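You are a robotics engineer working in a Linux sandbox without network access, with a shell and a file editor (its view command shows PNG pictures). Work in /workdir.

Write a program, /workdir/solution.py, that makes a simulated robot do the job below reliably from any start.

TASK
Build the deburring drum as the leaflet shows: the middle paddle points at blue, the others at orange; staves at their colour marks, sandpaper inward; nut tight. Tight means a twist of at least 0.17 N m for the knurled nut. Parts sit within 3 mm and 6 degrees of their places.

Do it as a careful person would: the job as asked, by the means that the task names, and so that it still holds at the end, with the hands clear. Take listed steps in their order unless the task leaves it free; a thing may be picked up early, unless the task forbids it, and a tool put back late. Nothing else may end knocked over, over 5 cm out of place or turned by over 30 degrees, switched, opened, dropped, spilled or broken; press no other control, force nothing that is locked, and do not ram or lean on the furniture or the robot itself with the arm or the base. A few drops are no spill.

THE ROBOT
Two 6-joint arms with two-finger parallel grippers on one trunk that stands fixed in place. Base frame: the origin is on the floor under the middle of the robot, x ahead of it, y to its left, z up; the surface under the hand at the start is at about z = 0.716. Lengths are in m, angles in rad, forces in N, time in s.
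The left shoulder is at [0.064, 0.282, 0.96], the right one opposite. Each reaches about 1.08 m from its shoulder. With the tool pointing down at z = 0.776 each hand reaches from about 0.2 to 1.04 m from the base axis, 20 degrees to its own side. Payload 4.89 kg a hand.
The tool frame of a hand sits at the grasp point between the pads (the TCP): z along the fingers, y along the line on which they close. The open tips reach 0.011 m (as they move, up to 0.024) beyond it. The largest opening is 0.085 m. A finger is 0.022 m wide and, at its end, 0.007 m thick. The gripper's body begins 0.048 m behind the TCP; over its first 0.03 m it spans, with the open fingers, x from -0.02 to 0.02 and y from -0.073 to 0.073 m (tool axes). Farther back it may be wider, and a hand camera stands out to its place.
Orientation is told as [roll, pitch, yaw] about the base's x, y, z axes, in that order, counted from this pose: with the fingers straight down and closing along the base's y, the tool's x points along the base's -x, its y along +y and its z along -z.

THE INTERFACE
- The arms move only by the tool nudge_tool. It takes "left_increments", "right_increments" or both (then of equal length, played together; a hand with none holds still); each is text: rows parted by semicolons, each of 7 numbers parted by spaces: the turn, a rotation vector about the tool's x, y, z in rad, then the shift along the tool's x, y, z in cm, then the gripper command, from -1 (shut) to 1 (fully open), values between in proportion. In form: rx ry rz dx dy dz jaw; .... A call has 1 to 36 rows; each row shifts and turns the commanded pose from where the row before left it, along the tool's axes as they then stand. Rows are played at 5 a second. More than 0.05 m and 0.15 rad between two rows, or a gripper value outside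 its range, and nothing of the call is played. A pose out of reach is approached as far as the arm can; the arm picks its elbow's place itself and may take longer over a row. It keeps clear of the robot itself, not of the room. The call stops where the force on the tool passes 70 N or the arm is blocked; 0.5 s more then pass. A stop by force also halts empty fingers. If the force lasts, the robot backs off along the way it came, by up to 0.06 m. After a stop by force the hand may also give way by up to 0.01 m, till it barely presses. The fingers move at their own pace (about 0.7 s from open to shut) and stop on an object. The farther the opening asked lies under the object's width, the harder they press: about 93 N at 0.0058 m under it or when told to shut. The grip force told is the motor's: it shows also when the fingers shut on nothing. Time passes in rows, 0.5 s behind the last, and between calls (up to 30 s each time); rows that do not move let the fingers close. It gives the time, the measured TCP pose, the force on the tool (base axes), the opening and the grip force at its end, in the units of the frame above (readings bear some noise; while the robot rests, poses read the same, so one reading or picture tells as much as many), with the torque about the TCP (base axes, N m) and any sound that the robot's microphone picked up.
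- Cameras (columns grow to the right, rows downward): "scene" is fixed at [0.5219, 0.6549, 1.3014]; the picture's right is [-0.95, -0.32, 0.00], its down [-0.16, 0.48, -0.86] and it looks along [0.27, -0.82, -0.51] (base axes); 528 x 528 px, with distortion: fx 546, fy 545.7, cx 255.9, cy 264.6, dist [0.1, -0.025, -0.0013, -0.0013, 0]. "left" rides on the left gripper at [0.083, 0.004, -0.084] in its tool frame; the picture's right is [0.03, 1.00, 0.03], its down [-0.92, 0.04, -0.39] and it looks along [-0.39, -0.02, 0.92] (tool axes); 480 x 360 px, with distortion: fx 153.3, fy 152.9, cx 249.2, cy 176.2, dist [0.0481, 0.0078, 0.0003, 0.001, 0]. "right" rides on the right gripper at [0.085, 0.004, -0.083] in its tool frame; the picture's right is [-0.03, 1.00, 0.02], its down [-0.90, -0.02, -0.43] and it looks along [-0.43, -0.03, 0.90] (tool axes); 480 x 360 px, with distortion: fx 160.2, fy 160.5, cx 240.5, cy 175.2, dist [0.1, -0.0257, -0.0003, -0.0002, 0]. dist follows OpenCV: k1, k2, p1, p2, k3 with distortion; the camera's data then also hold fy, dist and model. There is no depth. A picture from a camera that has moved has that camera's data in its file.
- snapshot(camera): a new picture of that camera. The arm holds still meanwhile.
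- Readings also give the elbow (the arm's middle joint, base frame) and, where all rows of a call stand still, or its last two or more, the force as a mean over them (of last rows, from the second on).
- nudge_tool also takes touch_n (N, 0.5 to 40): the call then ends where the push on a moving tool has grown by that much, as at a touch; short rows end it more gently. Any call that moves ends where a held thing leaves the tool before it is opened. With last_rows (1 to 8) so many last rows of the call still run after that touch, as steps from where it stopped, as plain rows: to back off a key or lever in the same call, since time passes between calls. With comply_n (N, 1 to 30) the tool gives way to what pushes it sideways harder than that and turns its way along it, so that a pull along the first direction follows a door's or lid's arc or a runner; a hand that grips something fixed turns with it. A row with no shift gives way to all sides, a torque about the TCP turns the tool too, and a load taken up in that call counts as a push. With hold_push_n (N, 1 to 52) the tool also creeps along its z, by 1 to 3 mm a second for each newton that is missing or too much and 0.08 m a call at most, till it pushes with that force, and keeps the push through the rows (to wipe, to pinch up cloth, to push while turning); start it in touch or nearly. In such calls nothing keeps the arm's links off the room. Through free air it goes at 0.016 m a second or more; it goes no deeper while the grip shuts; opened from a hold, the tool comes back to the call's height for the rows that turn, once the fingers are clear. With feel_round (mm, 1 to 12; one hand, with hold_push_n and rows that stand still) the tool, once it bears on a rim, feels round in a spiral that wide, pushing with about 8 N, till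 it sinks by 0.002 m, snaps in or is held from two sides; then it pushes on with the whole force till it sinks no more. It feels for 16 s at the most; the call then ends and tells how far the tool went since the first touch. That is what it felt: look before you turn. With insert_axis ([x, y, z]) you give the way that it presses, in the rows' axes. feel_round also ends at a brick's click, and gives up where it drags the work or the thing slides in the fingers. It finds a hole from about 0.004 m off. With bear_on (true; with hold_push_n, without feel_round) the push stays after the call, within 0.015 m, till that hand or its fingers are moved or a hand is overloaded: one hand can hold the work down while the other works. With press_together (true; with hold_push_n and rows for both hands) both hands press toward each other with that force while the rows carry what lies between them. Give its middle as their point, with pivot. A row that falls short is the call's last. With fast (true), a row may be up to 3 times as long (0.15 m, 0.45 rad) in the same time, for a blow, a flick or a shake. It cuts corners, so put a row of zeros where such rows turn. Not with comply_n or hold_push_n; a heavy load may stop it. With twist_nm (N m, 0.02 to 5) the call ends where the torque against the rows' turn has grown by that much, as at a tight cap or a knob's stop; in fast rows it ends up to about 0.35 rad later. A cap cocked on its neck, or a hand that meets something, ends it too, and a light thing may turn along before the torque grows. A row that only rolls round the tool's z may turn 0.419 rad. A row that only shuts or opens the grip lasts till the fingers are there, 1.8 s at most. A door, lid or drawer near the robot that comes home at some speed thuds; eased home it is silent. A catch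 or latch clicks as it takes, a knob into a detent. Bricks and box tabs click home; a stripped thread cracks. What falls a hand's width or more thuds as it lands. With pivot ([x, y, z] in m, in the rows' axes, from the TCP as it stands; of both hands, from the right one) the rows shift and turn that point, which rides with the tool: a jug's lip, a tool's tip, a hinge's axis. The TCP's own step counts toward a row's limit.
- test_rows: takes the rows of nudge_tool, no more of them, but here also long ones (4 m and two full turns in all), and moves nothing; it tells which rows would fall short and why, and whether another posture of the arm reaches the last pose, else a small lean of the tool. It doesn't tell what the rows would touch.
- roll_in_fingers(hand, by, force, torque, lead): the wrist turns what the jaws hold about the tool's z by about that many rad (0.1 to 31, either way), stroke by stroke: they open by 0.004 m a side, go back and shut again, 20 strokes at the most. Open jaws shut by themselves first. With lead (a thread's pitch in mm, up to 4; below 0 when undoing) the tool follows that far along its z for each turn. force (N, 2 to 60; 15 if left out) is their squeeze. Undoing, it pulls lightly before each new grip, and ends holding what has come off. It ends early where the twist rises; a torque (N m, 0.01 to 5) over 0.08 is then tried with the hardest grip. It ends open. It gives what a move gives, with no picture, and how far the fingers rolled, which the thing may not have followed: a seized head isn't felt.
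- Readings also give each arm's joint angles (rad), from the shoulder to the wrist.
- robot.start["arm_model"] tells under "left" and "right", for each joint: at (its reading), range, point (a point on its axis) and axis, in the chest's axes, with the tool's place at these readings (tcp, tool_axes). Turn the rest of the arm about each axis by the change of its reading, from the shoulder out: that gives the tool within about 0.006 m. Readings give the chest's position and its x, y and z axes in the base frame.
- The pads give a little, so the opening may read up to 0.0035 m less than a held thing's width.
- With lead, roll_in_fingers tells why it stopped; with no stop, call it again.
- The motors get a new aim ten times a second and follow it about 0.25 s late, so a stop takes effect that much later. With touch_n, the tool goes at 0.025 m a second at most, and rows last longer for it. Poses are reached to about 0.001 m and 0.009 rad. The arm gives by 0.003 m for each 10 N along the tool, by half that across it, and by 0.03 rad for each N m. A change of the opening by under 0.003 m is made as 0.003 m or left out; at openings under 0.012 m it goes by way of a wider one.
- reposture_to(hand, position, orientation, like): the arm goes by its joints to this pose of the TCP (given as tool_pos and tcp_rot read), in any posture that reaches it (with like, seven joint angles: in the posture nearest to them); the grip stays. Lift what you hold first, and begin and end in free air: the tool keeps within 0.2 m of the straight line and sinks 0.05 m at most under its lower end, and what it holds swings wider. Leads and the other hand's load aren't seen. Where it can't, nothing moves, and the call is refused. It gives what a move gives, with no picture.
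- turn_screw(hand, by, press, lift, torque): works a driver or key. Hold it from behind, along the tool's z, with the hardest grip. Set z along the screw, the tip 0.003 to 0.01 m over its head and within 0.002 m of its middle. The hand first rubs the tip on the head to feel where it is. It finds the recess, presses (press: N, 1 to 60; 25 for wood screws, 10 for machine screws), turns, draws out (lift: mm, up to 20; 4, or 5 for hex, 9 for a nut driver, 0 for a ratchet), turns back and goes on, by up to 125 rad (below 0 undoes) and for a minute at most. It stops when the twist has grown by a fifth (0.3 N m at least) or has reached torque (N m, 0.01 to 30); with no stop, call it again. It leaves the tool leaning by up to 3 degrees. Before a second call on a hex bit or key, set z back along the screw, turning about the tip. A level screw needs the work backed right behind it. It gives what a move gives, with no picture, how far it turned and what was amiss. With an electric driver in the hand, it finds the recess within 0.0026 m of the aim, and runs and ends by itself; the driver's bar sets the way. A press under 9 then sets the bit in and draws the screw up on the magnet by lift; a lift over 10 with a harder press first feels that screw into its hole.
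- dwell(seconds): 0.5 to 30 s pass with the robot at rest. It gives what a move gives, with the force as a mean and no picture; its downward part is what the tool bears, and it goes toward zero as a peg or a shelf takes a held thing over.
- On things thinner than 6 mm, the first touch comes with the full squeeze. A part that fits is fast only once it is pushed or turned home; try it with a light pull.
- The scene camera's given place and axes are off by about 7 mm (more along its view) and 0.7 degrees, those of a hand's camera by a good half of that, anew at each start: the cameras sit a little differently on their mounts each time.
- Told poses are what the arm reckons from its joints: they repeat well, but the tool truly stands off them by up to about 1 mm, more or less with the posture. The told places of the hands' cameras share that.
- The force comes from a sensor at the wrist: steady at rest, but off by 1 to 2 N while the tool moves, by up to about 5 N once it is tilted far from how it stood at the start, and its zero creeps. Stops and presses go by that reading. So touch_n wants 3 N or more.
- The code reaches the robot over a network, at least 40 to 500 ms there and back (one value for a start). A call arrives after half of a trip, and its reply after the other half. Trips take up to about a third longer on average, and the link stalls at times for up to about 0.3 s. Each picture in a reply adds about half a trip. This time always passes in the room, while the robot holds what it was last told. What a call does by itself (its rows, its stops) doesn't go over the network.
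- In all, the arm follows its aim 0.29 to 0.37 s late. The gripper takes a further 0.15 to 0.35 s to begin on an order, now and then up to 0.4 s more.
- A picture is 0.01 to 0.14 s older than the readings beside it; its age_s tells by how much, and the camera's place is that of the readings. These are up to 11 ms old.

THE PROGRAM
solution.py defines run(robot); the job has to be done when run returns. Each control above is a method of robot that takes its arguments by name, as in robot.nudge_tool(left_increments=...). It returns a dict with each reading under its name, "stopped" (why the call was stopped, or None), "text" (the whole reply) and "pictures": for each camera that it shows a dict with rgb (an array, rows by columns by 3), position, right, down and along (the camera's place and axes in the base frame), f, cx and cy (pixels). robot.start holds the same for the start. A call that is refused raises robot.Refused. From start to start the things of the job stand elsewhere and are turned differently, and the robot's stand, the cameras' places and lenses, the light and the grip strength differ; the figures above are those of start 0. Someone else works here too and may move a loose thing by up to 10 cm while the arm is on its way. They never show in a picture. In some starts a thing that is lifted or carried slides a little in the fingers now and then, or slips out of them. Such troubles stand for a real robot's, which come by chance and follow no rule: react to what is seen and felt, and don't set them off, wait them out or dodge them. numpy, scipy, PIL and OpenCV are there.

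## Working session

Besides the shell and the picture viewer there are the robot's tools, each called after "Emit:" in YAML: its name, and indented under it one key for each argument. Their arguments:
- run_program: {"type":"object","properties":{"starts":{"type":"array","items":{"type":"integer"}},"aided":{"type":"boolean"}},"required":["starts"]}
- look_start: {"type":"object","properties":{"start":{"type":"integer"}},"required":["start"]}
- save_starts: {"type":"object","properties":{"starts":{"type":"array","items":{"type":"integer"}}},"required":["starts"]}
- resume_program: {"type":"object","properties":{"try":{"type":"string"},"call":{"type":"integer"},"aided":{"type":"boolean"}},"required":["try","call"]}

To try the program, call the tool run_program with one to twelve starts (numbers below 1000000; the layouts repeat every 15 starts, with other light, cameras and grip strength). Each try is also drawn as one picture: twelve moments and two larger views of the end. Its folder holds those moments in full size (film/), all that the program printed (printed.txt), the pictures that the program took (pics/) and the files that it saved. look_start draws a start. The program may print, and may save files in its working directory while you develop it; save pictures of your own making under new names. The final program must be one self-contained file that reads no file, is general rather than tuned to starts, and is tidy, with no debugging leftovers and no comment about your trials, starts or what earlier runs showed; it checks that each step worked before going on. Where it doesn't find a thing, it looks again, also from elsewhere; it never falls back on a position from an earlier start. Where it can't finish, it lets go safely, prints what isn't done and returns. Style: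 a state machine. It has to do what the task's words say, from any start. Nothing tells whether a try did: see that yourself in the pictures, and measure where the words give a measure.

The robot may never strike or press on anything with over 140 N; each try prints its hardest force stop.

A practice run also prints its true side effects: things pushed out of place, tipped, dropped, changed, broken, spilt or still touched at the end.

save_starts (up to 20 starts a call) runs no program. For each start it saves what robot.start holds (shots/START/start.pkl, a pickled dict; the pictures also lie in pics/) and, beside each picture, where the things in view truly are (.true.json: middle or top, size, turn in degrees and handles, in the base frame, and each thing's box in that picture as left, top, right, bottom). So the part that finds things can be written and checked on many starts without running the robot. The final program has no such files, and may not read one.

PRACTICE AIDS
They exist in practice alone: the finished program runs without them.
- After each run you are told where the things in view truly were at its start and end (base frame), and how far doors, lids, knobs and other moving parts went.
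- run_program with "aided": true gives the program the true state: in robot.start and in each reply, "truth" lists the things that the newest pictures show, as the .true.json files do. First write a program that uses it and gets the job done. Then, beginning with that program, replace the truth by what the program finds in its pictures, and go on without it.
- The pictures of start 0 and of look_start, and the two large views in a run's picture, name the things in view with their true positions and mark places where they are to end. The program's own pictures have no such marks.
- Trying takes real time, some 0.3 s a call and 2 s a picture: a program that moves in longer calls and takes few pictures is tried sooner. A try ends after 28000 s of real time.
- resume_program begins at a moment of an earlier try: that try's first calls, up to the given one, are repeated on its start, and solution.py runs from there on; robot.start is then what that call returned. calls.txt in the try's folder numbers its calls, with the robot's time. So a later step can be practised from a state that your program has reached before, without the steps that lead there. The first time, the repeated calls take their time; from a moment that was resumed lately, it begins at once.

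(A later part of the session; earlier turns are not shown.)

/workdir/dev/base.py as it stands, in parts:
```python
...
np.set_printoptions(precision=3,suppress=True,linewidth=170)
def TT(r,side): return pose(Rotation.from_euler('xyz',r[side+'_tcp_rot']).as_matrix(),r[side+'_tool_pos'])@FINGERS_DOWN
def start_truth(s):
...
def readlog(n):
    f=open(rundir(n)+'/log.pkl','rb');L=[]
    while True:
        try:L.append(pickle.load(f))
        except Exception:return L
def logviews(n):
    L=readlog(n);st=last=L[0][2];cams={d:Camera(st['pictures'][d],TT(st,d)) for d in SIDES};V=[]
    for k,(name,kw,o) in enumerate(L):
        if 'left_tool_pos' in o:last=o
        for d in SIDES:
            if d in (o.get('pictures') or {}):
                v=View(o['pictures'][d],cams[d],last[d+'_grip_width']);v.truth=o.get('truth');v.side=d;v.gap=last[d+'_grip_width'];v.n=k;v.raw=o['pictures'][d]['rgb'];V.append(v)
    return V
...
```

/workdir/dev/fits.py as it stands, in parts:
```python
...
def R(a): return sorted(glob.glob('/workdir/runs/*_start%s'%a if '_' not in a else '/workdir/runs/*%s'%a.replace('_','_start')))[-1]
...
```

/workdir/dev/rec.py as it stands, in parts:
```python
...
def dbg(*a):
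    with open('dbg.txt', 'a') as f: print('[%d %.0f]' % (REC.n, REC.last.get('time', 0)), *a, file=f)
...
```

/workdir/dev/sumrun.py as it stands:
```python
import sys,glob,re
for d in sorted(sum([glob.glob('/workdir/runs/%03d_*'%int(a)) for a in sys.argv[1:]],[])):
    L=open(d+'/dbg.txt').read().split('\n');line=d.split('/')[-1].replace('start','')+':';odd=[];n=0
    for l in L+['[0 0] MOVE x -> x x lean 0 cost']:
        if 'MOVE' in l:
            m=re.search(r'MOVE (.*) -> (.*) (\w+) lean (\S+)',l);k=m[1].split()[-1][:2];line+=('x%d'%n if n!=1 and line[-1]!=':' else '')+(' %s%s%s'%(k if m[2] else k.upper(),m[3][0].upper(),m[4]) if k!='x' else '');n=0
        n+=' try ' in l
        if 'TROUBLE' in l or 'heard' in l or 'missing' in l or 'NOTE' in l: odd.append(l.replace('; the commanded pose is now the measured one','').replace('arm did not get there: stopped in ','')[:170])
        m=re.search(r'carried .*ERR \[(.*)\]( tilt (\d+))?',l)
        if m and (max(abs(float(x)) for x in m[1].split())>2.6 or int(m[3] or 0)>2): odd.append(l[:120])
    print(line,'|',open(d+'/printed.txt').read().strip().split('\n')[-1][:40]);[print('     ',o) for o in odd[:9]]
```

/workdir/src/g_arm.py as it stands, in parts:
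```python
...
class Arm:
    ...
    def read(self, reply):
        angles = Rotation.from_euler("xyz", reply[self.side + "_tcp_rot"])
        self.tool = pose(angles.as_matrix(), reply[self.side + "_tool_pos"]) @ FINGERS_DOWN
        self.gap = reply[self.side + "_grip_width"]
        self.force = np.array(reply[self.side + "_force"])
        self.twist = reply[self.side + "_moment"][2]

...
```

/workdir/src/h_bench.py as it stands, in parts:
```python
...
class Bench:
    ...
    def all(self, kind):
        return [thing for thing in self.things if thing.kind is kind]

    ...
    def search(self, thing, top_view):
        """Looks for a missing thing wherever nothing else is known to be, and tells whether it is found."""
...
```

Emit:
run_program:
  starts: [21,22,23,24,25,26,27,28,30,31,32,33]
  aided: true

```text
start 21: the program ran to its end; ended at 651 s after 262 calls; force stops 0; side effects: none; picture: runs/018_start21/film.png
truly, at the start (base frame, m): drum base middle [0.744, -0.11, 0.801], turned 22.0 degrees; sanding stave middle [0.764, 0.09, 0.771], turned -80.0 degrees; sanding stave middle [0.71, 0.08, 0.771], turned 99.0 degrees; sanding stave middle [0.819, 0.1, 0.771], turned -80.0 degrees; sanding stave middle [0.695, 0.16, 0.771], turned -80.0 degrees; sanding stave middle [0.804, 0.18, 0.771], turned -81.0 degrees; sanding stave middle [0.75, 0.17, 0.771], turned -80.0 degrees; drum paddle middle [0.599, 0.132, 0.73], turned 98.0 degrees; drum paddle middle [0.596, -0.25, 0.73], turned -88.0 degrees; drum paddle middle [0.586, -0.134, 0.73], turned -56.0 degrees; drum end disc middle [0.767, -0.306, 0.733], turned -157.0 degrees; ball bearing middle [0.569, -0.352, 0.723], turned 76.0 degrees; drive pulley middle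 [0.597, -0.033, 0.727], turned 119.0 degrees; knurled nut middle [0.625, -0.298, 0.726], turned -63.0 degrees; thumb nut middle [0.566, 0.264, 0.726], turned -120.0 degrees; press punch middle [0.539, 0.351, 0.745], turned -82.0 degrees
truly, at the end (base frame, m): drum base middle [0.744, -0.107, 0.801], turned 22.0 degrees; sanding stave middle [0.793, -0.114, 0.771], turned -98.0 degrees; sanding stave middle [0.8, -0.018, 0.733], turned -26.0 degrees; sanding stave middle [0.714, -0.145, 0.771], turned 141.0 degrees; sanding stave middle [0.695, 0.16, 0.771], turned -80.0 degrees; sanding stave middle [0.726, -0.061, 0.771], turned 22.0 degrees; sanding stave middle [0.763, -0.152, 0.771], turned -158.0 degrees; drum paddle middle [0.741, -0.099, 0.796], turned 20.0 degrees; drum paddle middle [0.736, -0.105, 0.773], turned 82.0 degrees; drum paddle middle [0.739, -0.113, 0.751], turned 142.0 degrees; drum end disc middle [0.767, -0.306, 0.733], turned -157.0 degrees; ball bearing middle [0.569, -0.352, 0.723], turned 76.0 degrees; drive pulley middle [0.597, -0.033, 0.727], turned 119.0 degrees; knurled nut middle [0.625, -0.298, 0.726], turned -63.0 degrees; punch holder middle [0.538, 0.533, 0.725], turned -92.0 degrees; blue plug middle [0.569, -0.498, 0.723], turned -11.0 degrees

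start 22: the program ran to its end; ended at 781 s after 290 calls; force stops 0; side effects: the hand isn't clear of drum pulley; picture: runs/018_start22/film.png
truly, at the start (base frame, m): drum base middle [0.788, -0.113, 0.794], turned 113.0 degrees; sanding stave middle [0.749, 0.127, 0.765], turned -105.0 degrees; sanding stave middle [0.768, 0.205, 0.765], turned -104.0 degrees; sanding stave middle [0.695, 0.14, 0.765], turned -104.0 degrees; sanding stave middle [0.715, 0.218, 0.765], turned 76.0 degrees; sanding stave middle [0.822, 0.191, 0.765], turned 76.0 degrees; sanding stave middle [0.802, 0.113, 0.765], turned 76.0 degrees; drum paddle middle [0.59, -0.315, 0.724], turned 113.0 degrees; drum paddle middle [0.641, -0.031, 0.724], turned -49.0 degrees; drum paddle middle [0.608, -0.194, 0.724], turned 54.0 degrees; drum end disc middle [0.788, -0.296, 0.727], turned -7.0 degrees; ball bearing middle [0.595, -0.135, 0.717], turned 106.0 degrees; drive pulley middle [0.619, 0.152, 0.721], turned -90.0 degrees; knurled nut middle [0.673, -0.15, 0.721], turned -12.0 degrees; press punch middle [0.708, 0.381, 0.739], turned -103.0 degrees; press punch middle [0.743, 0.373, 0.739], turned -103.0 degrees
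truly, at the end (base frame, m): drum base middle [0.786, -0.112, 0.794], turned 110.0 degrees; sanding stave middle [0.74, -0.129, 0.765], turned 110.0 degrees; sanding stave middle [0.823, -0.144, 0.765], turned -130.0 degrees; sanding stave middle [0.749, -0.081, 0.765], turned 50.0 degrees; sanding stave middle [0.795, -0.065, 0.765], turned -10.0 degrees; sanding stave middle [0.777, -0.16, 0.765], turned 170.0 degrees; drum paddle middle [0.792, -0.118, 0.745], turned -130.0 degrees; drum paddle middle [0.779, -0.107, 0.767], turned 50.0 degrees; drum paddle middle [0.787, -0.104, 0.789], turned -10.0 degrees; drum end disc middle [0.786, -0.112, 0.818], turned 169.0 degrees; ball bearing middle [0.786, -0.112, 0.837], turned -51.0 degrees; drive pulley middle [0.786, -0.112, 0.85], turned -4.0 degrees; knurled nut middle [0.786, -0.112, 0.871], turned -69.0 degrees; leaflet middle [1.033, -0.078, 0.826], turned -97.0 degrees; stave rack middle [0.759, 0.166, 0.723], turned -104.0 degrees; green plug middle [0.751, -0.41, 0.717], turned 8.0 degrees

start 23: the program ran to its end; ended at 487 s after 190 calls; force stops 0; side effects: none; picture: runs/018_start23/film.png
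truly, at the start (base frame, m): drum base middle [0.873, 0.065, 0.806], turned -47.0 degrees; sanding stave middle [0.914, 0.323, 0.778], turned -77.0 degrees; sanding stave middle [0.863, 0.311, 0.778], turned -77.0 degrees; sanding stave middle [0.83, 0.226, 0.778], turned -77.0 degrees; sanding stave middle [0.88, 0.237, 0.778], turned 103.0 degrees; sanding stave middle [0.931, 0.249, 0.778], turned -77.0 degrees; sanding stave middle [0.812, 0.3, 0.778], turned -77.0 degrees; drum paddle middle [0.718, 0.162, 0.74], turned -10.0 degrees; drum paddle middle [0.793, -0.087, 0.74], turned 37.0 degrees; drum paddle middle [0.761, -0.003, 0.74], turned 166.0 degrees; drum end disc middle [0.975, -0.121, 0.743], turned 177.0 degrees; ball bearing middle [1.012, 0.022, 0.734], turned 125.0 degrees; drive pulley middle [0.719, 0.07, 0.737], turned 61.0 degrees; knurled nut middle [0.792, -0.194, 0.737], turned 103.0 degrees; thumb nut middle [0.725, 0.416, 0.737], turned -103.0 degrees; press punch middle [0.73, 0.509, 0.756], turned -100.0 degrees
truly, at the end (base frame, m): drum base middle [0.818, 0.098, 0.806], turned -47.0 degrees; sanding stave middle [0.774, 0.111, 0.778], turned 73.0 degrees; sanding stave middle [0.863, 0.311, 0.778], turned -77.0 degrees; sanding stave middle [0.83, 0.226, 0.778], turned -77.0 degrees; sanding stave middle [0.88, 0.237, 0.778], turned 103.0 degrees; sanding stave middle [0.931, 0.249, 0.778], turned -77.0 degrees; sanding stave middle [0.812, 0.3, 0.778], turned -77.0 degrees; drum paddle middle [0.811, 0.1, 0.76], turned 73.0 degrees; drum paddle middle [0.824, 0.104, 0.801], turned -48.0 degrees; drum paddle middle [0.812, 0.093, 0.78], turned 133.0 degrees; drum end disc middle [0.975, -0.121, 0.743], turned 177.0 degrees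; ball bearing middle [1.012, 0.022, 0.734], turned 125.0 degrees; drive pulley middle [0.719, 0.07, 0.737], turned 61.0 degrees; knurled nut middle [0.792, -0.194, 0.737], turned 103.0 degrees; press punch middle [0.73, 0.509, 0.756], turned -100.0 degrees; punch holder middle [0.745, 0.651, 0.735], turned -77.0 degrees

start 24: the program ran to its end; ended at 599 s after 246 calls; force stops 0; side effects: none; picture: runs/018_start24/film.png
truly, at the start (base frame, m): drum base middle [0.816, -0.273, 0.788], turned -33.0 degrees; sanding stave middle [0.882, 0.015, 0.762], turned 64.0 degrees; sanding stave middle [0.838, 0.036, 0.762], turned 64.0 degrees; sanding stave middle [0.806, -0.028, 0.762], turned 64.0 degrees; sanding stave middle [0.85, -0.05, 0.762], turned 64.0 degrees; sanding stave middle [0.926, -0.007, 0.762], turned 64.0 degrees; sanding stave middle [0.894, -0.071, 0.762], turned 64.0 degrees; drum paddle middle [0.766, 0.067, 0.726], turned 51.0 degrees; drum paddle middle [0.681, -0.155, 0.726], turned -31.0 degrees; drum paddle middle [0.678, -0.343, 0.726], turned -139.0 degrees; drum end disc middle [0.727, -0.478, 0.729], turned -94.0 degrees; ball bearing middle [0.571, -0.407, 0.72], turned -6.0 degrees; drive pulley middle [0.601, -0.236, 0.723], turned -37.0 degrees; knurled nut middle [0.594, -0.364, 0.723], turned -126.0 degrees; thumb nut middle [0.664, 0.184, 0.723], turned -156.0 degrees; press punch middle [0.774, 0.166, 0.744], turned -68.0 degrees
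truly, at the end (base frame, m): drum base middle [0.742, -0.279, 0.788], turned -32.0 degrees; sanding stave middle [0.763, -0.317, 0.762], turned -152.0 degrees; sanding stave middle [0.838, 0.036, 0.762], turned 64.0 degrees; sanding stave middle [0.765, -0.242, 0.762], turned -32.0 degrees; sanding stave middle [0.85, -0.05, 0.762], turned 64.0 degrees; sanding stave middle [0.699, -0.278, 0.762], turned 88.0 degrees; sanding stave middle [0.694, -0.191, 0.719], turned 30.0 degrees; drum paddle middle [0.746, -0.285, 0.784], turned -152.0 degrees; drum paddle middle [0.75, -0.279, 0.764], turned -92.0 degrees; drum paddle middle [0.746, -0.285, 0.745], turned -152.0 degrees; drum end disc middle [0.727, -0.478, 0.729], turned -94.0 degrees; ball bearing middle [0.571, -0.407, 0.72], turned -6.0 degrees; drive pulley middle [0.601, -0.236, 0.723], turned -37.0 degrees; knurled nut middle [0.594, -0.364, 0.723], turned -126.0 degrees; blue plug middle [0.487, -0.591, 0.72], turned -8.0 degrees; yellow plug middle [0.553, -0.608, 0.72], turned 23.0 degrees

start 25: the program ran to its end; ended at 441 s after 180 calls; force stops 0; side effects: none; picture: runs/018_start25/film.png
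truly, at the start (base frame, m): drum base middle [0.905, 0.039, 0.8], turned -89.0 degrees; sanding stave middle [0.743, 0.331, 0.773], turned 87.0 degrees; sanding stave middle [0.74, 0.26, 0.773], turned 87.0 degrees; sanding stave middle [0.792, 0.329, 0.773], turned 87.0 degrees; sanding stave middle [0.838, 0.256, 0.773], turned -93.0 degrees; sanding stave middle [0.789, 0.258, 0.773], turned 89.0 degrees; sanding stave middle [0.841, 0.327, 0.773], turned 87.0 degrees; drum paddle middle [0.705, 0.013, 0.737], turned -76.0 degrees; drum paddle middle [0.812, 0.067, 0.737], turned -77.0 degrees; drum paddle middle [0.822, -0.097, 0.737], turned 135.0 degrees; drum end disc middle [0.95, -0.111, 0.74], turned -77.0 degrees; ball bearing middle [0.735, -0.122, 0.731], turned 76.0 degrees; drive pulley middle [0.802, 0.144, 0.735], turned -79.0 degrees; knurled nut middle [0.776, -0.147, 0.734], turned 130.0 degrees; red plug middle [0.754, -0.239, 0.732], turned 11.0 degrees; thumb nut middle [0.654, 0.438, 0.734], turned -124.0 degrees
truly, at the end (base frame, m): drum base middle [0.836, 0.05, 0.8], turned -88.0 degrees; sanding stave middle [0.743, 0.331, 0.773], turned 87.0 degrees; sanding stave middle [0.74, 0.26, 0.773], turned 87.0 degrees; sanding stave middle [0.813, 0.087, 0.773], turned 31.0 degrees; sanding stave middle [0.838, 0.256, 0.773], turned -93.0 degrees; sanding stave middle [0.789, 0.258, 0.773], turned 89.0 degrees; sanding stave middle [0.841, 0.327, 0.773], turned 87.0 degrees; drum paddle middle [0.843, 0.051, 0.756], turned -84.0 degrees; drum paddle middle [0.84, 0.044, 0.776], turned -149.0 degrees; drum paddle middle [0.832, 0.044, 0.795], turned 152.0 degrees; drum end disc middle [0.95, -0.111, 0.74], turned -77.0 degrees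; ball bearing middle [0.735, -0.122, 0.731], turned 76.0 degrees; drive pulley middle [0.802, 0.144, 0.735], turned -79.0 degrees; knurled nut middle [0.776, -0.147, 0.734], turned 130.0 degrees; press punch middle [0.628, 0.53, 0.754], turned -79.0 degrees; press punch middle [0.665, 0.537, 0.754], turned -79.0 degrees

start 26: the program ran to its end; ended at 345 s after 153 calls; force stops 0; side effects: none; picture: runs/018_start26/film.png
truly, at the start (base frame, m): drum base middle [0.82, 0.026, 0.801], turned -77.0 degrees; sanding stave middle [0.921, 0.215, 0.773], turned -126.0 degrees; sanding stave middle [0.839, 0.275, 0.773], turned 52.0 degrees; sanding stave middle [0.882, 0.335, 0.773], turned -126.0 degrees; sanding stave middle [0.965, 0.275, 0.773], turned -126.0 degrees; sanding stave middle [0.88, 0.245, 0.773], turned -126.0 degrees; sanding stave middle [0.924, 0.305, 0.773], turned 54.0 degrees; drum paddle middle [0.759, 0.282, 0.736], turned 39.0 degrees; drum paddle middle [0.707, 0.187, 0.736], turned 7.0 degrees; drum paddle middle [0.773, -0.114, 0.736], turned -109.0 degrees; drum end disc middle [0.88, -0.212, 0.739], turned -84.0 degrees; ball bearing middle [0.9, -0.079, 0.73], turned 61.0 degrees; drive pulley middle [0.65, -0.256, 0.733], turned 99.0 degrees; knurled nut middle [0.662, -0.077, 0.733], turned 8.0 degrees; press punch middle [0.746, 0.446, 0.752], turned -75.0 degrees; thumb nut middle [0.686, 0.4, 0.733], turned -91.0 degrees
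truly, at the end (base frame, m): drum base middle [0.819, 0.027, 0.801], turned -76.0 degrees; sanding stave middle [0.921, 0.215, 0.773], turned -126.0 degrees; sanding stave middle [0.839, 0.275, 0.773], turned 52.0 degrees; sanding stave middle [0.882, 0.335, 0.773], turned -126.0 degrees; sanding stave middle [0.965, 0.275, 0.773], turned -126.0 degrees; sanding stave middle [0.88, 0.245, 0.773], turned -126.0 degrees; sanding stave middle [0.924, 0.305, 0.773], turned 54.0 degrees; drum paddle middle [0.814, 0.033, 0.796], turned 42.0 degrees; drum paddle middle [0.827, 0.029, 0.755], turned -76.0 degrees; drum paddle middle [0.821, 0.035, 0.776], turned -14.0 degrees; drum end disc middle [0.88, -0.212, 0.739], turned -84.0 degrees; ball bearing middle [0.9, -0.079, 0.73], turned 61.0 degrees; drive pulley middle [0.65, -0.256, 0.733], turned 99.0 degrees; knurled nut middle [0.662, -0.077, 0.733], turned 8.0 degrees; punch holder middle [0.714, 0.627, 0.731], turned -83.0 degrees; press punch middle [0.746, 0.446, 0.752], turned -75.0 degrees

start 27: the program ran to its end; ended at 701 s after 285 calls; force stops 0; side effects: none; picture: runs/018_start27/film.png
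truly, at the start (base frame, m): drum base middle [0.833, 0.175, 0.794], turned 168.0 degrees; sanding stave middle [0.775, 0.359, 0.767], turned 113.0 degrees; sanding stave middle [0.683, 0.32, 0.767], turned 113.0 degrees; sanding stave middle [0.701, 0.406, 0.767], turned 113.0 degrees; sanding stave middle [0.729, 0.339, 0.767], turned 113.0 degrees; sanding stave middle [0.747, 0.426, 0.767], turned 113.0 degrees; sanding stave middle [0.655, 0.387, 0.767], turned 113.0 degrees; drum paddle middle [0.677, 0.189, 0.73], turned -104.0 degrees; drum paddle middle [0.764, -0.125, 0.73], turned 129.0 degrees; drum paddle middle [0.647, 0.019, 0.73], turned 90.0 degrees; drum end disc middle [0.839, -0.001, 0.734], turned 88.0 degrees; ball bearing middle [0.72, 0.002, 0.725], turned 6.0 degrees; drive pulley middle [0.593, 0.129, 0.728], turned -4.0 degrees; knurled nut middle [0.853, -0.102, 0.728], turned 165.0 degrees; thumb nut middle [0.505, 0.438, 0.728], turned -41.0 degrees; press punch middle [0.594, 0.53, 0.745], turned -46.0 degrees
truly, at the end (base frame, m): drum base middle [0.831, 0.178, 0.794], turned 160.0 degrees; sanding stave middle [0.859, 0.144, 0.767], turned -140.0 degrees; sanding stave middle [0.816, 0.137, 0.767], turned 160.0 degrees; sanding stave middle [0.788, 0.17, 0.767], turned 100.0 degrees; drum paddle middle [0.824, 0.176, 0.77], turned 100.0 degrees; drum end disc middle [0.831, 0.178, 0.815], turned 100.0 degrees; drive pulley middle [0.831, 0.178, 0.845], turned 98.0 degrees; knurled nut middle [0.831, 0.178, 0.864], turned -83.0 degrees; press punch middle [0.594, 0.53, 0.745], turned -46.0 degrees; press punch middle [0.619, 0.554, 0.745], turned -46.0 degrees; press punch middle [0.643, 0.578, 0.745], turned -46.0 degrees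; punch holder middle [0.508, 0.723, 0.726], turned -97.0 degrees; punch rack middle [0.631, 0.566, 0.732], turned -46.0 degrees; press punch middle [0.668, 0.602, 0.745], turned -46.0 degrees; thumb nut middle [0.505, 0.438, 0.728], turned -41.0 degrees; press bed middle [0.604, 0.765, 0.779], turned -88.0 degrees

start 28: the program ran to its end; ended at 485 s after 210 calls; force stops 0; side effects: none; picture: runs/018_start28/film.png
truly, at the start (base frame, m): drum base middle [0.792, -0.202, 0.8], turned 179.0 degrees; sanding stave middle [0.772, -0.006, 0.772], turned 87.0 degrees; sanding stave middle [0.873, -0.011, 0.772], turned -93.0 degrees; sanding stave middle [0.87, -0.086, 0.772], turned -94.0 degrees; sanding stave middle [0.819, -0.083, 0.772], turned 87.0 degrees; sanding stave middle [0.768, -0.081, 0.772], turned -93.0 degrees; sanding stave middle [0.823, -0.009, 0.772], turned 87.0 degrees; drum paddle middle [0.635, 0.073, 0.735], turned -73.0 degrees; drum paddle middle [0.639, -0.087, 0.735], turned -92.0 degrees; drum paddle middle [0.66, -0.316, 0.735], turned 115.0 degrees; drum end disc middle [0.756, -0.415, 0.738], turned 147.0 degrees; ball bearing middle [0.555, -0.149, 0.729], turned 59.0 degrees; drive pulley middle [0.541, -0.244, 0.732], turned -88.0 degrees; knurled nut middle [0.551, -0.372, 0.732], turned 77.0 degrees; press punch middle [0.665, 0.247, 0.752], turned -94.0 degrees; press punch middle [0.703, 0.244, 0.752], turned -94.0 degrees
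truly, at the end (base frame, m): drum base middle [0.788, -0.201, 0.8], turned 179.0 degrees; sanding stave middle [0.79, -0.31, 0.727], turned 172.0 degrees; sanding stave middle [0.873, -0.011, 0.772], turned -93.0 degrees; sanding stave middle [0.828, -0.179, 0.772], turned -61.0 degrees; sanding stave middle [0.819, -0.083, 0.772], turned 87.0 degrees; sanding stave middle [0.768, -0.081, 0.772], turned -93.0 degrees; sanding stave middle [0.822, -0.009, 0.772], turned 87.0 degrees; drum paddle middle [0.788, -0.208, 0.795], turned 180.0 degrees; drum paddle middle [0.782, -0.197, 0.754], turned 59.0 degrees; drum paddle middle [0.789, -0.193, 0.775], turned -1.0 degrees; drum end disc middle [0.756, -0.415, 0.738], turned 147.0 degrees; ball bearing middle [0.555, -0.149, 0.729], turned 59.0 degrees; drive pulley middle [0.541, -0.244, 0.732], turned -88.0 degrees; knurled nut middle [0.551, -0.372, 0.732], turned 77.0 degrees; blue plug middle [0.488, -0.628, 0.729], turned -12.0 degrees; red plug middle [0.497, -0.53, 0.729], turned 36.0 degrees

start 30: the program ran to its end; ended at 818 s after 302 calls; force stops 0; side effects: none; picture: runs/018_start30/film.png
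truly, at the start (base frame, m): drum base middle [0.857, -0.079, 0.789], turned -67.0 degrees; sanding stave middle [0.796, 0.114, 0.763], turned -83.0 degrees; sanding stave middle [0.788, 0.185, 0.763], turned -83.0 degrees; sanding stave middle [0.894, 0.125, 0.763], turned -83.0 degrees; sanding stave middle [0.845, 0.12, 0.763], turned 97.0 degrees; sanding stave middle [0.886, 0.196, 0.763], turned 97.0 degrees; sanding stave middle [0.837, 0.191, 0.763], turned -83.0 degrees; drum paddle middle [0.731, 0.106, 0.726], turned -160.0 degrees; drum paddle middle [0.729, 0.003, 0.726], turned 158.0 degrees; drum paddle middle [0.724, -0.16, 0.726], turned -103.0 degrees; drum end disc middle [0.896, -0.268, 0.73], turned 112.0 degrees; ball bearing middle [0.936, 0.05, 0.721], turned 128.0 degrees; drive pulley middle [0.963, -0.146, 0.724], turned -172.0 degrees; knurled nut middle [0.684, -0.285, 0.724], turned -174.0 degrees; thumb nut middle [0.678, 0.293, 0.724], turned -145.0 degrees; thumb nut middle [0.762, 0.277, 0.724], turned -79.0 degrees
truly, at the end (base frame, m): drum base middle [0.858, -0.076, 0.789], turned -70.0 degrees; sanding stave middle [0.892, -0.103, 0.763], turned -130.0 degrees; sanding stave middle [0.824, -0.048, 0.763], turned 50.0 degrees; sanding stave middle [0.85, -0.118, 0.763], turned 170.0 degrees; sanding stave middle [0.817, -0.09, 0.763], turned 110.0 degrees; drum paddle middle [0.857, -0.083, 0.745], turned 170.0 degrees; drum end disc middle [0.858, -0.075, 0.81], turned 50.0 degrees; ball bearing middle [0.858, -0.075, 0.827], turned 123.0 degrees; drive pulley middle [0.858, -0.076, 0.839], turned 175.0 degrees; knurled nut middle [0.858, -0.076, 0.859], turned 61.0 degrees; punch holder middle [0.688, 0.605, 0.723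], turned -63.0 degrees; blue plug middle [0.646, -0.431, 0.721], turned 16.0 degrees; black plug middle [0.724, -0.492, 0.722], turned -25.0 degrees; press punch middle [0.713, 0.406, 0.741], turned -102.0 degrees; punch rack middle [0.696, 0.41, 0.728], turned -102.0 degrees; red plug middle [0.696, -0.391, 0.721], turned 22.0 degrees

start 31: the program ran to its end; ended at 717 s after 290 calls; force stops 0; side effects: none; picture: runs/018_start31/film.png
truly, at the start (base frame, m): drum base middle [0.871, -0.034, 0.791], turned -125.0 degrees; sanding stave middle [0.843, 0.194, 0.764], turned 113.0 degrees; sanding stave middle [0.937, 0.234, 0.764], turned 113.0 degrees; sanding stave middle [0.919, 0.145, 0.764], turned -67.0 degrees; sanding stave middle [0.89, 0.214, 0.764], turned -67.0 degrees; sanding stave middle [0.872, 0.125, 0.764], turned 113.0 degrees; sanding stave middle [0.966, 0.165, 0.764], turned 113.0 degrees; drum paddle middle [0.756, 0.208, 0.726], turned -178.0 degrees; drum paddle middle [0.702, -0.001, 0.726], turned -74.0 degrees; drum paddle middle [0.694, -0.13, 0.726], turned -83.0 degrees; drum end disc middle [0.851, -0.31, 0.729], turned -120.0 degrees; ball bearing middle [0.719, 0.135, 0.72], turned 53.0 degrees; drive pulley middle [0.671, -0.239, 0.723], turned 72.0 degrees; knurled nut middle [0.661, -0.319, 0.723], turned -87.0 degrees; thumb nut middle [0.67, 0.317, 0.723], turned -75.0 degrees; press punch middle [0.732, 0.395, 0.744], turned -97.0 degrees
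truly, at the end (base frame, m): drum base middle [0.786, 0.026, 0.791], turned -124.0 degrees; sanding stave middle [0.746, 0.006, 0.764], turned 117.0 degrees; sanding stave middle [0.784, -0.019, 0.764], turned 176.0 degrees; sanding stave middle [0.789, 0.071, 0.764], turned -4.0 degrees; sanding stave middle [0.827, 0.046, 0.764], turned -64.0 degrees; sanding stave middle [0.824, 0.001, 0.764], turned -124.0 degrees; sanding stave middle [0.966, 0.165, 0.764], turned 113.0 degrees; drum paddle middle [0.779, 0.023, 0.746], turned 117.0 degrees; drum paddle middle [0.792, 0.022, 0.787], turned -123.0 degrees; drum paddle middle [0.793, 0.029, 0.766], turned -64.0 degrees; drum end disc middle [0.851, -0.31, 0.729], turned -120.0 degrees; ball bearing middle [0.719, 0.135, 0.72], turned 53.0 degrees; drive pulley middle [0.671, -0.239, 0.723], turned 72.0 degrees; knurled nut middle [0.661, -0.319, 0.723], turned -87.0 degrees; blue plug middle [0.607, -0.417, 0.72], turned -7.0 degrees; black plug middle [0.657, -0.454, 0.721], turned -7.0 degrees

start 32: the program ran to its end; ended at 780 s after 297 calls; force stops 0; side effects: none; picture: runs/018_start32/film.png
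truly, at the start (base frame, m): drum base middle [0.781, -0.075, 0.802], turned -97.0 degrees; sanding stave middle [0.783, 0.155, 0.772], turned 106.0 degrees; sanding stave middle [0.888, 0.184, 0.772], turned 106.0 degrees; sanding stave middle [0.857, 0.093, 0.772], turned -74.0 degrees; sanding stave middle [0.836, 0.17, 0.772], turned -74.0 degrees; sanding stave middle [0.805, 0.078, 0.772], turned -76.0 degrees; sanding stave middle [0.91, 0.107, 0.772], turned 106.0 degrees; drum paddle middle [0.677, 0.123, 0.732], turned -100.0 degrees; drum paddle middle [0.636, -0.006, 0.732], turned -143.0 degrees; drum paddle middle [0.677, -0.214, 0.732], turned -18.0 degrees; drum end disc middle [0.692, -0.344, 0.736], turned -80.0 degrees; ball bearing middle [0.629, -0.098, 0.726], turned -114.0 degrees; drive pulley middle [0.552, -0.29, 0.729], turned -62.0 degrees; knurled nut middle [0.783, -0.221, 0.729], turned -113.0 degrees; green plug middle [0.724, -0.488, 0.725], turned 17.0 degrees; black plug middle [0.589, -0.478, 0.726], turned 7.0 degrees
truly, at the end (base frame, m): drum base middle [0.786, -0.074, 0.802], turned -98.0 degrees; sanding stave middle [0.834, -0.08, 0.772], turned -98.0 degrees; sanding stave middle [0.804, -0.118, 0.772], turned -158.0 degrees; sanding stave middle [0.768, -0.029, 0.772], turned 22.0 degrees; sanding stave middle [0.816, -0.036, 0.772], turned -38.0 degrees; sanding stave middle [0.757, -0.112, 0.772], turned 142.0 degrees; sanding stave middle [0.738, -0.068, 0.772], turned 82.0 degrees; drum paddle middle [0.783, -0.066, 0.797], turned 22.0 degrees; drum paddle middle [0.778, -0.073, 0.775], turned 81.0 degrees; drum paddle middle [0.794, -0.075, 0.753], turned -98.0 degrees; drum end disc middle [0.786, -0.074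, 0.825], turned 82.0 degrees; ball bearing middle [0.786, -0.074, 0.844], turned -123.0 degrees; drive pulley middle [0.786, -0.074, 0.857], turned 29.0 degrees; knurled nut middle [0.786, -0.074, 0.877], turned -178.0 degrees; blue plug middle [0.518, -0.475, 0.725], turned -39.0 degrees; black plug middle [0.589, -0.478, 0.726], turned 7.0 degrees

start 33: the program ran to its end; ended at 573 s after 229 calls; force stops 0; side effects: none; picture: runs/018_start33/film.png
truly, at the start (base frame, m): drum base middle [0.729, -0.215, 0.798], turned -49.0 degrees; sanding stave middle [0.753, -0.035, 0.77], turned 90.0 degrees; sanding stave middle [0.754, 0.042, 0.77], turned -90.0 degrees; sanding stave middle [0.807, 0.042, 0.77], turned -89.0 degrees; sanding stave middle [0.806, -0.036, 0.77], turned -90.0 degrees; sanding stave middle [0.7, -0.035, 0.77], turned -90.0 degrees; sanding stave middle [0.7, 0.043, 0.77], turned -90.0 degrees; drum paddle middle [0.561, -0.498, 0.73], turned 30.0 degrees; drum paddle middle [0.541, -0.098, 0.73], turned 161.0 degrees; drum paddle middle [0.537, -0.236, 0.73], turned -16.0 degrees; drum end disc middle [0.726, -0.424, 0.734], turned -109.0 degrees; ball bearing middle [0.481, -0.367, 0.724], turned 145.0 degrees; drive pulley middle [0.592, 0.057, 0.728], turned -101.0 degrees; knurled nut middle [0.518, -0.297, 0.727], turned -52.0 degrees; press punch middle [0.643, 0.262, 0.746], turned -106.0 degrees; press punch middle [0.677, 0.252, 0.746], turned -106.0 degrees
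truly, at the end (base frame, m): drum base middle [0.73, -0.215, 0.798], turned -48.0 degrees; sanding stave middle [0.74, -0.262, 0.77], turned -168.0 degrees; sanding stave middle [0.754, 0.042, 0.77], turned -90.0 degrees; sanding stave middle [0.685, -0.201, 0.77], turned 72.0 degrees; sanding stave middle [0.719, -0.17, 0.77], turned 12.0 degrees; sanding stave middle [0.764, -0.184, 0.77], turned -48.0 degrees; sanding stave middle [0.7, 0.043, 0.77], turned -90.0 degrees; drum paddle middle [0.731, -0.223, 0.751], turned -168.0 degrees; drum paddle middle [0.735, -0.21, 0.794], turned -47.0 degrees; drum paddle middle [0.724, -0.22, 0.772], turned 132.0 degrees; drum end disc middle [0.726, -0.424, 0.734], turned -109.0 degrees; ball bearing middle [0.481, -0.367, 0.724], turned 145.0 degrees; drive pulley middle [0.592, 0.057, 0.728], turned -101.0 degrees; knurled nut middle [0.518, -0.297, 0.727], turned -52.0 degrees; black plug middle [0.499, -0.61, 0.725], turned -48.0 degrees; red plug middle [0.474, -0.564, 0.724], turned -14.0 degrees
```

```bash
cd /workdir && python dev/sumrun.py 18
```

```text
018_21: paR52x4 paR35x7 paR35 stR30x2 stL30 stR38x4 stL30x4 stR30x31 | Not done: blue stave, blue stave, end di
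      [260 643] TROUBLE the blue stave does not go in
018_22: paR52 paR35x2 paR35 stR30 stL30 stR38x2 stR30 stL25x7 stR30 diR0 beR0x2 puR0 nuR0 | Not done: nut, tightening.
      [289 779] TROUBLE the right row 5 (right hand): the torque grew by the amount asked
      [290 780] TROUBLE the right arm did not get there: it fell short
018_23: paL45 paL35x2 paL35x7 BAL15 stL30x31 | Not done: orange stave, orange stave, or
      [126 341]   carried orange stave ERR [0.2 0.2 5.8 -0.3] tilt 1 0.006
      [188 478] TROUBLE the orange stave does not go in
      [190 487] TROUBLE the left arm did not get there: it fell short
018_24: paR35 paR35 paL45x0 paR35 BAR0 stR46 stR25x7 stR38 stR46x31 | Not done: blue stave, blue stave, blue s
      [74 202] TROUBLE the fingers did not close on the paddle
      [79 213] missing ['paddle']
      [244 591] TROUBLE the blue stave does not go in
018_25: paL35 paL35 paR35 BAL-15 stL38x31 | Not done: orange stave, orange stave, or
      [115 302]   carried orange stave ERR [0.3 0.3 4.6 0.2] 0.0056
      [178 431] TROUBLE the orange stave does not go in
018_26: paL45x5 paL35 paL35x31 | Not done: upper paddle, orange stave, or
      [151 338] TROUBLE the paddle does not go in
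018_27: paL45x0 paL45 paL35 paL35 stL38 stL46 stL-38 stL38 stL46 stL-30 diL15 beL0 puL0 NUR0 nuL0 | Not done: nut, tightening.
      [34 95] TROUBLE the paddle is not where it was
      [39 106] missing ['paddle']
      [236 577]   carried pulley ERR [0.2 -0.1 -0.2 3.0] 0.0488
      [283 694] TROUBLE the left row 10 (left hand): the torque grew by the amount asked
018_28: paR35x7 paR35x8 paR35 stR38x5 stL38x31 | Not done: orange stave, orange stave, bl
      [207 473] TROUBLE the orange stave does not go in
018_30: paL35 paR35 paR35 stL38 stL46 stL46x3 stR38 stL38 stR30x13 diR15 beL30 puR45 nuR0 | Not done: nut, tightening.
      [300 808] TROUBLE the right row 5 (right hand): the torque grew by the amount asked
      [302 817] TROUBLE the right arm did not get there: it fell short
018_31: paL52 paL35 paL35 BAR30 stL38 stL38x3 stL38x6 stL38x3 stL38x31 | Not done: blue stave, blue stave, end di
      [28 65] TROUBLE too few pictures show the base where it was
      [225 576]   carried blue stave ERR [-0.8 -0.3 4.3 -0.0] 0.0059
      [287 706] TROUBLE the blue stave does not go in
018_32: paR52x4 paR35 paL35x6 stL30 stL38 stR38 stL38 stL38 stL25x6 diR0 beR0 puR0 nuR0 | Not done: nut, tightening.
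      [295 771] TROUBLE the right row 5 (right hand): the torque grew by the amount asked
      [297 780] TROUBLE the right arm did not get there: it fell short
018_33: paR52x4 paR35 paR35x4 stR30x4 stR38 stR38 stL38x31 | Not done: blue stave, blue stave, blue s
      [164 425]   carried blue stave ERR [0.5 0.1 3.9 0.2] 0.006
      [226 562] TROUBLE the blue stave does not go in
```

```bash
cd /workdir && export OMP_NUM_THREADS=1 OPENBLAS_NUM_THREADS=1 && cat > dev/tries.py <<'E'
exec(open('/workdir/dev/fits.py').read())
import re
for a in sys.argv[1:]:
    a,n0,n1=a.split(':');d=R(a);L=readlog(d);p0=None;print('--',a)
    for l in open(d+'/dbg.txt'):
        n=int(l[1:l.index(' ')])
        if 'MOVE' in l: side='left' if ' left ' in l else 'right'
        if int(n0)<=n<=int(n1):
            if ' try ' in l:
                p=np.array(L[n][2][side+'_tool_pos']);p0=p if '[0 0]' in l else p0;print('    ',((p-p0)[:2]*1e3).round(1),re.search('high (\S+)',l)[1],end=';')
            else: print(l.strip().replace('-0.0','0').replace('0.0 ','0 ')[:120])
    print()
E
python dev/tries.py 26:70:100 28:33:80 28:135:160 21:188:215 24:172:200 2>&1 | grep -v Warn; python - <<'E'
exec(open('/workdir/dev/fits.py').read())
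for a,n in (('31',28),('27',34),('24',79)):
    prev={}
    for v in logviews(R(a)):
        if v.n>n:break
        for t in v.truth:
            if t['name'] in ('drum base','drum paddle'):
                k=(t['name'][5:],*np.round(t['centre'][:2],2))
                if all(q[0]!=k[0] or abs(q[1]-k[1])+abs(q[2]-k[2])>.015 for q in prev): prev[k]=1;print(a,v.n,t['name'][5:],t['centre'],t['yaw'],end=' | ')
    print()
E
```

```text
  p=np.array(L[n][2][side+'_tool_pos']);p0=p if '[0 0]' in l else p0;print('    ',((p-p0)[:2]*1e3).round(1),re.search('high (\S+)',l)[1],end=';')
-- 26
[70 174]   carried paddle ERR [1.2 -0.6 -0.2 -2.6] tilt 1 0.0254
[70 174]   held paddle 0.63 [-0.2 -0.7 0.8 0 -1.5 0.0] ERR [1.3 -1.2 0.6 -2.6] tilt 1
[70 174]   locate base 0.94 [0.4 0.4 0 0 0 0.0] ERR [0.8 0.1 -0.8 0.4]
     [0. 0.] 0.5;[78 193]   locate base 0.91 [-0.7 0.1 0 0 0 0.4] ERR [1.1 0.1 -0.8 -0.3]
[78 193]   seated paddle 0.71 [-0.3 0.1 0.4 0 0 2.1] ERR [0.7 -0.2 -0.5 -0.1]
[78 193] MOVE paddle -> upper paddle left lean 35 cost 0.4 cpu 16
[82 206]   locate paddle 0.77 [0 -0.3 0 0 0 -0.3] ERR [0.8 -0.1 -0.9 -0.7]
[84 212] gap 25.0 24.820838656497255 [ 0.  -1.   0.1]
[85 212]   gripped paddle 0.81 [-0.6 -0.2 0.1 0 0 0.2] ERR [0 0.3 -0.8 -0.7]
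[88 218]   carried paddle ERR [0.5 -0.5 -0.9 0.5] tilt 1 0.025
[88 218]   held paddle 0.85 [-0.4 0.9 1.7 1.9 1.1 0] ERR [0.4 0.1 0.8 0.5] tilt 1
[88 218]   locate base 0.90 [0.1 0.2 0 0 0 0.1] ERR [1.2 0.4 -0.8 -0.2]
     [0. 0.] 70.0;     [0.6 1. ] 69.9;     [1.  0.8] 69.9;     [1.1 0.4] 69.6;     [ 1.4 -0.5] 70.7;
-- 28
[34 92] MOVE paddle -> lower paddle right lean 35 cost 0.4 cpu 16
[37 100]   locate paddle 0.94 [0 -0.2 0 0 0 0.2] ERR [-0.3 0.2 -0.9 0.4]
[39 106] gap 24.799999999999997 24.797571790059227 [ 0.7 -1.3 -0.2]
[40 106]   gripped paddle 0.71 [-0.2 0.5 0 0 0 -0.1] ERR [-0.5 0.3 -0.9 0.3]
[43 115]   carried paddle ERR [0 -1.0 -0.1 -0.4] 0.0248
[43 115]   held paddle 0.78 [0.2 0.2 0.2 0 0.2 0] ERR [0.2 -0.9 0.1 -0.4]
[43 115]   locate base 0.94 [0.8 -0.1 0 0 0 0.2] ERR [0.4 -0.3 -0.8 -0.3]
     [0. 0.] 112.2;     [ 0.3 -0.6] 111.4;     [0.5 0.4] 112.7;     [ 0.9 -0.6] 112.4;     [ 0.7 -1. ] 111.9;     [ 0.1 -1.7] 111.8;     [-1.4 -0.4] 0.0;[64 160]   locate base 0.93 [-1.3 0.4 0 0 0 0.0] ERR [0.2 0 -0.8 -0.2]
[64 160]   seated paddle 0.70 [-0.1 0.2 0.1 0 0 0.1] ERR [0.4 -0.7 -0.2 -0.2]
[64 160] MOVE paddle -> middle paddle right lean 35 cost 0.4 cpu 16
[67 169]   locate paddle 0.85 [-0.2 -0.1 0 0 0 -0.6] ERR [-0.2 -0.1 -0.9 -0.5]
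[69 175] gap 25.3 24.797571790059227 [ 0.3 -1.4  0.3]
[70 175]   gripped paddle 0.84 [0.5 0 0 0 0 0.3] ERR [0.2 0.1 -0.8 0.2]
[73 183]   carried paddle ERR [-0.5 0.2 -0.6 -0.4] 0.0253
[73 183]   held paddle 0.74 [-0.5 -0.7 -1.2 -2.1 1.2 0.0] ERR [-0.6 -0.3 -1.8 -0.4]
[73 183]   locate base 0.93 [0 0.4 0 0 0 0.0] ERR [0.1 0.4 -0.8 -0.2]
     [0. 0.] 90.6;     [-1.2  0.1] 90.8;     [-0.6  0.9] 91.3;
-- 28
[138 330]   locate rack 0.89 [-0.1 -0.9 0 0 0 -0.1] ERR [0 -0.3 -0.4 0.3]
[140 336] gap 6.1000000000000005 5.857694123636038 [-1.6  0.4  0. ]
[141 336]   gripped orange stave 0.81 [0 0.5 0 0 0 0] ERR [-0.9 -0.1 -0.3 0] tilt 1
[145 349]   carried orange stave ERR [-0.2 -0.1 -0.4 -0.5] 0.0056
[145 349]   held orange stave 0.78 [1.5 -0.1 0.2 0 -1.0 0] ERR [0.5 -0.2 -0.2 -0.5]
[145 349]   locate base 0.92 [0.2 0.1 0 0 0 -0.6] ERR [0.5 0.4 -0.8 -0.3]
     [0. 0.] 12.3;     [0.3 2.8] 14.4;     [0.7 0.6] 13.3;     [0.3 0.8] 12.8;     [ 0.1 -0.4] 11.9;     [-0.4 -0.1] 12.7;     [-0.7  1.2] 13.5;
-- 21
[191 499]   locate rack 0.90 [-1.0 1.0 0 0 0 -0.2] ERR [0 1.1 0.4 -0.5]
[193 505] gap 6.199999999999999 6.3969647782342 [-0.8  1.7  3. ]
[194 505]   gripped blue stave 0.64 [-0.1 0.6 0 0 0 0.0] ERR [-0.8 1.5 0 -0.4]
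[198 517]   carried blue stave ERR [0.4 0.4 0.8 -0.2] 0.0062
[198 517]   held blue stave 0.55 [1.4 -1.1 1.0 0 1.7 0] ERR [0.7 0.1 1.8 -0.2]
[198 517]   locate base 0.74 [-0.3 1.1 0 0 0 -0.1] ERR [-0.4 1.7 0 -0.2]
     [0. 0.] 14.1;     [-0.6  0. ] 13.9;     [-1.3  0.6] 13.5;     [-0.7  0.8] 14.2;     [-0.7  1. ] 14.0;     [1.1 0.6] 14.9;     [-0.1 -0.2] 14.1;     [-1.6 -1.5] 16.1;
-- 24
[173 444]   locate base 0.91 [-0.1 0.9 0 0 0 0.3] ERR [-0.6 0.2 -0.2 0.6]
[173 444]   seated stave 0.81 [-0.1 0 0.1 -0.1 -0.1 0] ERR [-0.1 0.2 -0.6 0.6]
[173 444] MOVE blue stave -> blue stave right lean 46 cost 0.7 cpu 25
[176 452]   locate rack 0.97 [-0.7 0.3 0 0 0 -0.1] ERR [-0.4 1.0 -0.5 -0.3]
[178 459] gap 5.6 5.659185465734965 [-0.2  0.3  0.5]
[179 459]   gripped blue stave 0.50 [-0.1 -0.2 0 0 0 0] ERR [0.4 -0.1 -0.8 -0.5] tilt 1
[182 465]   carried blue stave ERR [-0.6 -0.1 -0.9 -0.2] tilt 1 0.0056
[182 465]   held blue stave 0.50 [0.3 0.3 0 0 0.2 0.0] ERR [-0.4 0.2 -0.9 -0.2] tilt 1
[182 465]   locate base 0.91 [0.7 0.1 0 0 0 -0.8] ERR [0.1 0.3 -0.2 -0.2]
     [0. 0.] 12.1;     [ 0.9 -0.5] 12.6;     [0.1 0.4] 11.8;     [0.2 0.2] 11.8;     [0.4 1.1] 12.6;     [1.9 2.4] 13.7;     [1.6 0.3] 12.6;     [ 2.3 -0.4] 13.2;     [ 1.3 -2.2] 14.2;
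31 0 base [0.871, -0.034, 0.791] -125.0 | 31 0 paddle [0.756, 0.208, 0.726] -178.0 | 31 0 paddle [0.702, -0.001, 0.726] -74.0 | 31 0 paddle [0.694, -0.13, 0.726] -83.0 | 31 7 base [0.921, 0.012, 0.791] -125.0 | 
27 0 base [0.833, 0.175, 0.794] 168.0 | 27 0 paddle [0.677, 0.189, 0.73] -104.0 | 27 0 paddle [0.764, -0.125, 0.73] 129.0 | 27 0 paddle [0.647, 0.019, 0.73] 90.0 | 27 34 paddle [0.615, -0.075, 0.73] 83.0 | 
24 0 base [0.816, -0.273, 0.788] -33.0 | 24 0 paddle [0.766, 0.067, 0.726] 51.0 | 24 0 paddle [0.681, -0.155, 0.726] -31.0 | 24 0 paddle [0.678, -0.343, 0.726] -139.0 | 24 43 paddle [0.818, -0.279, 0.889] -153.0 | 24 77 paddle [0.745, -0.025, 0.726] 51.0 | 
```

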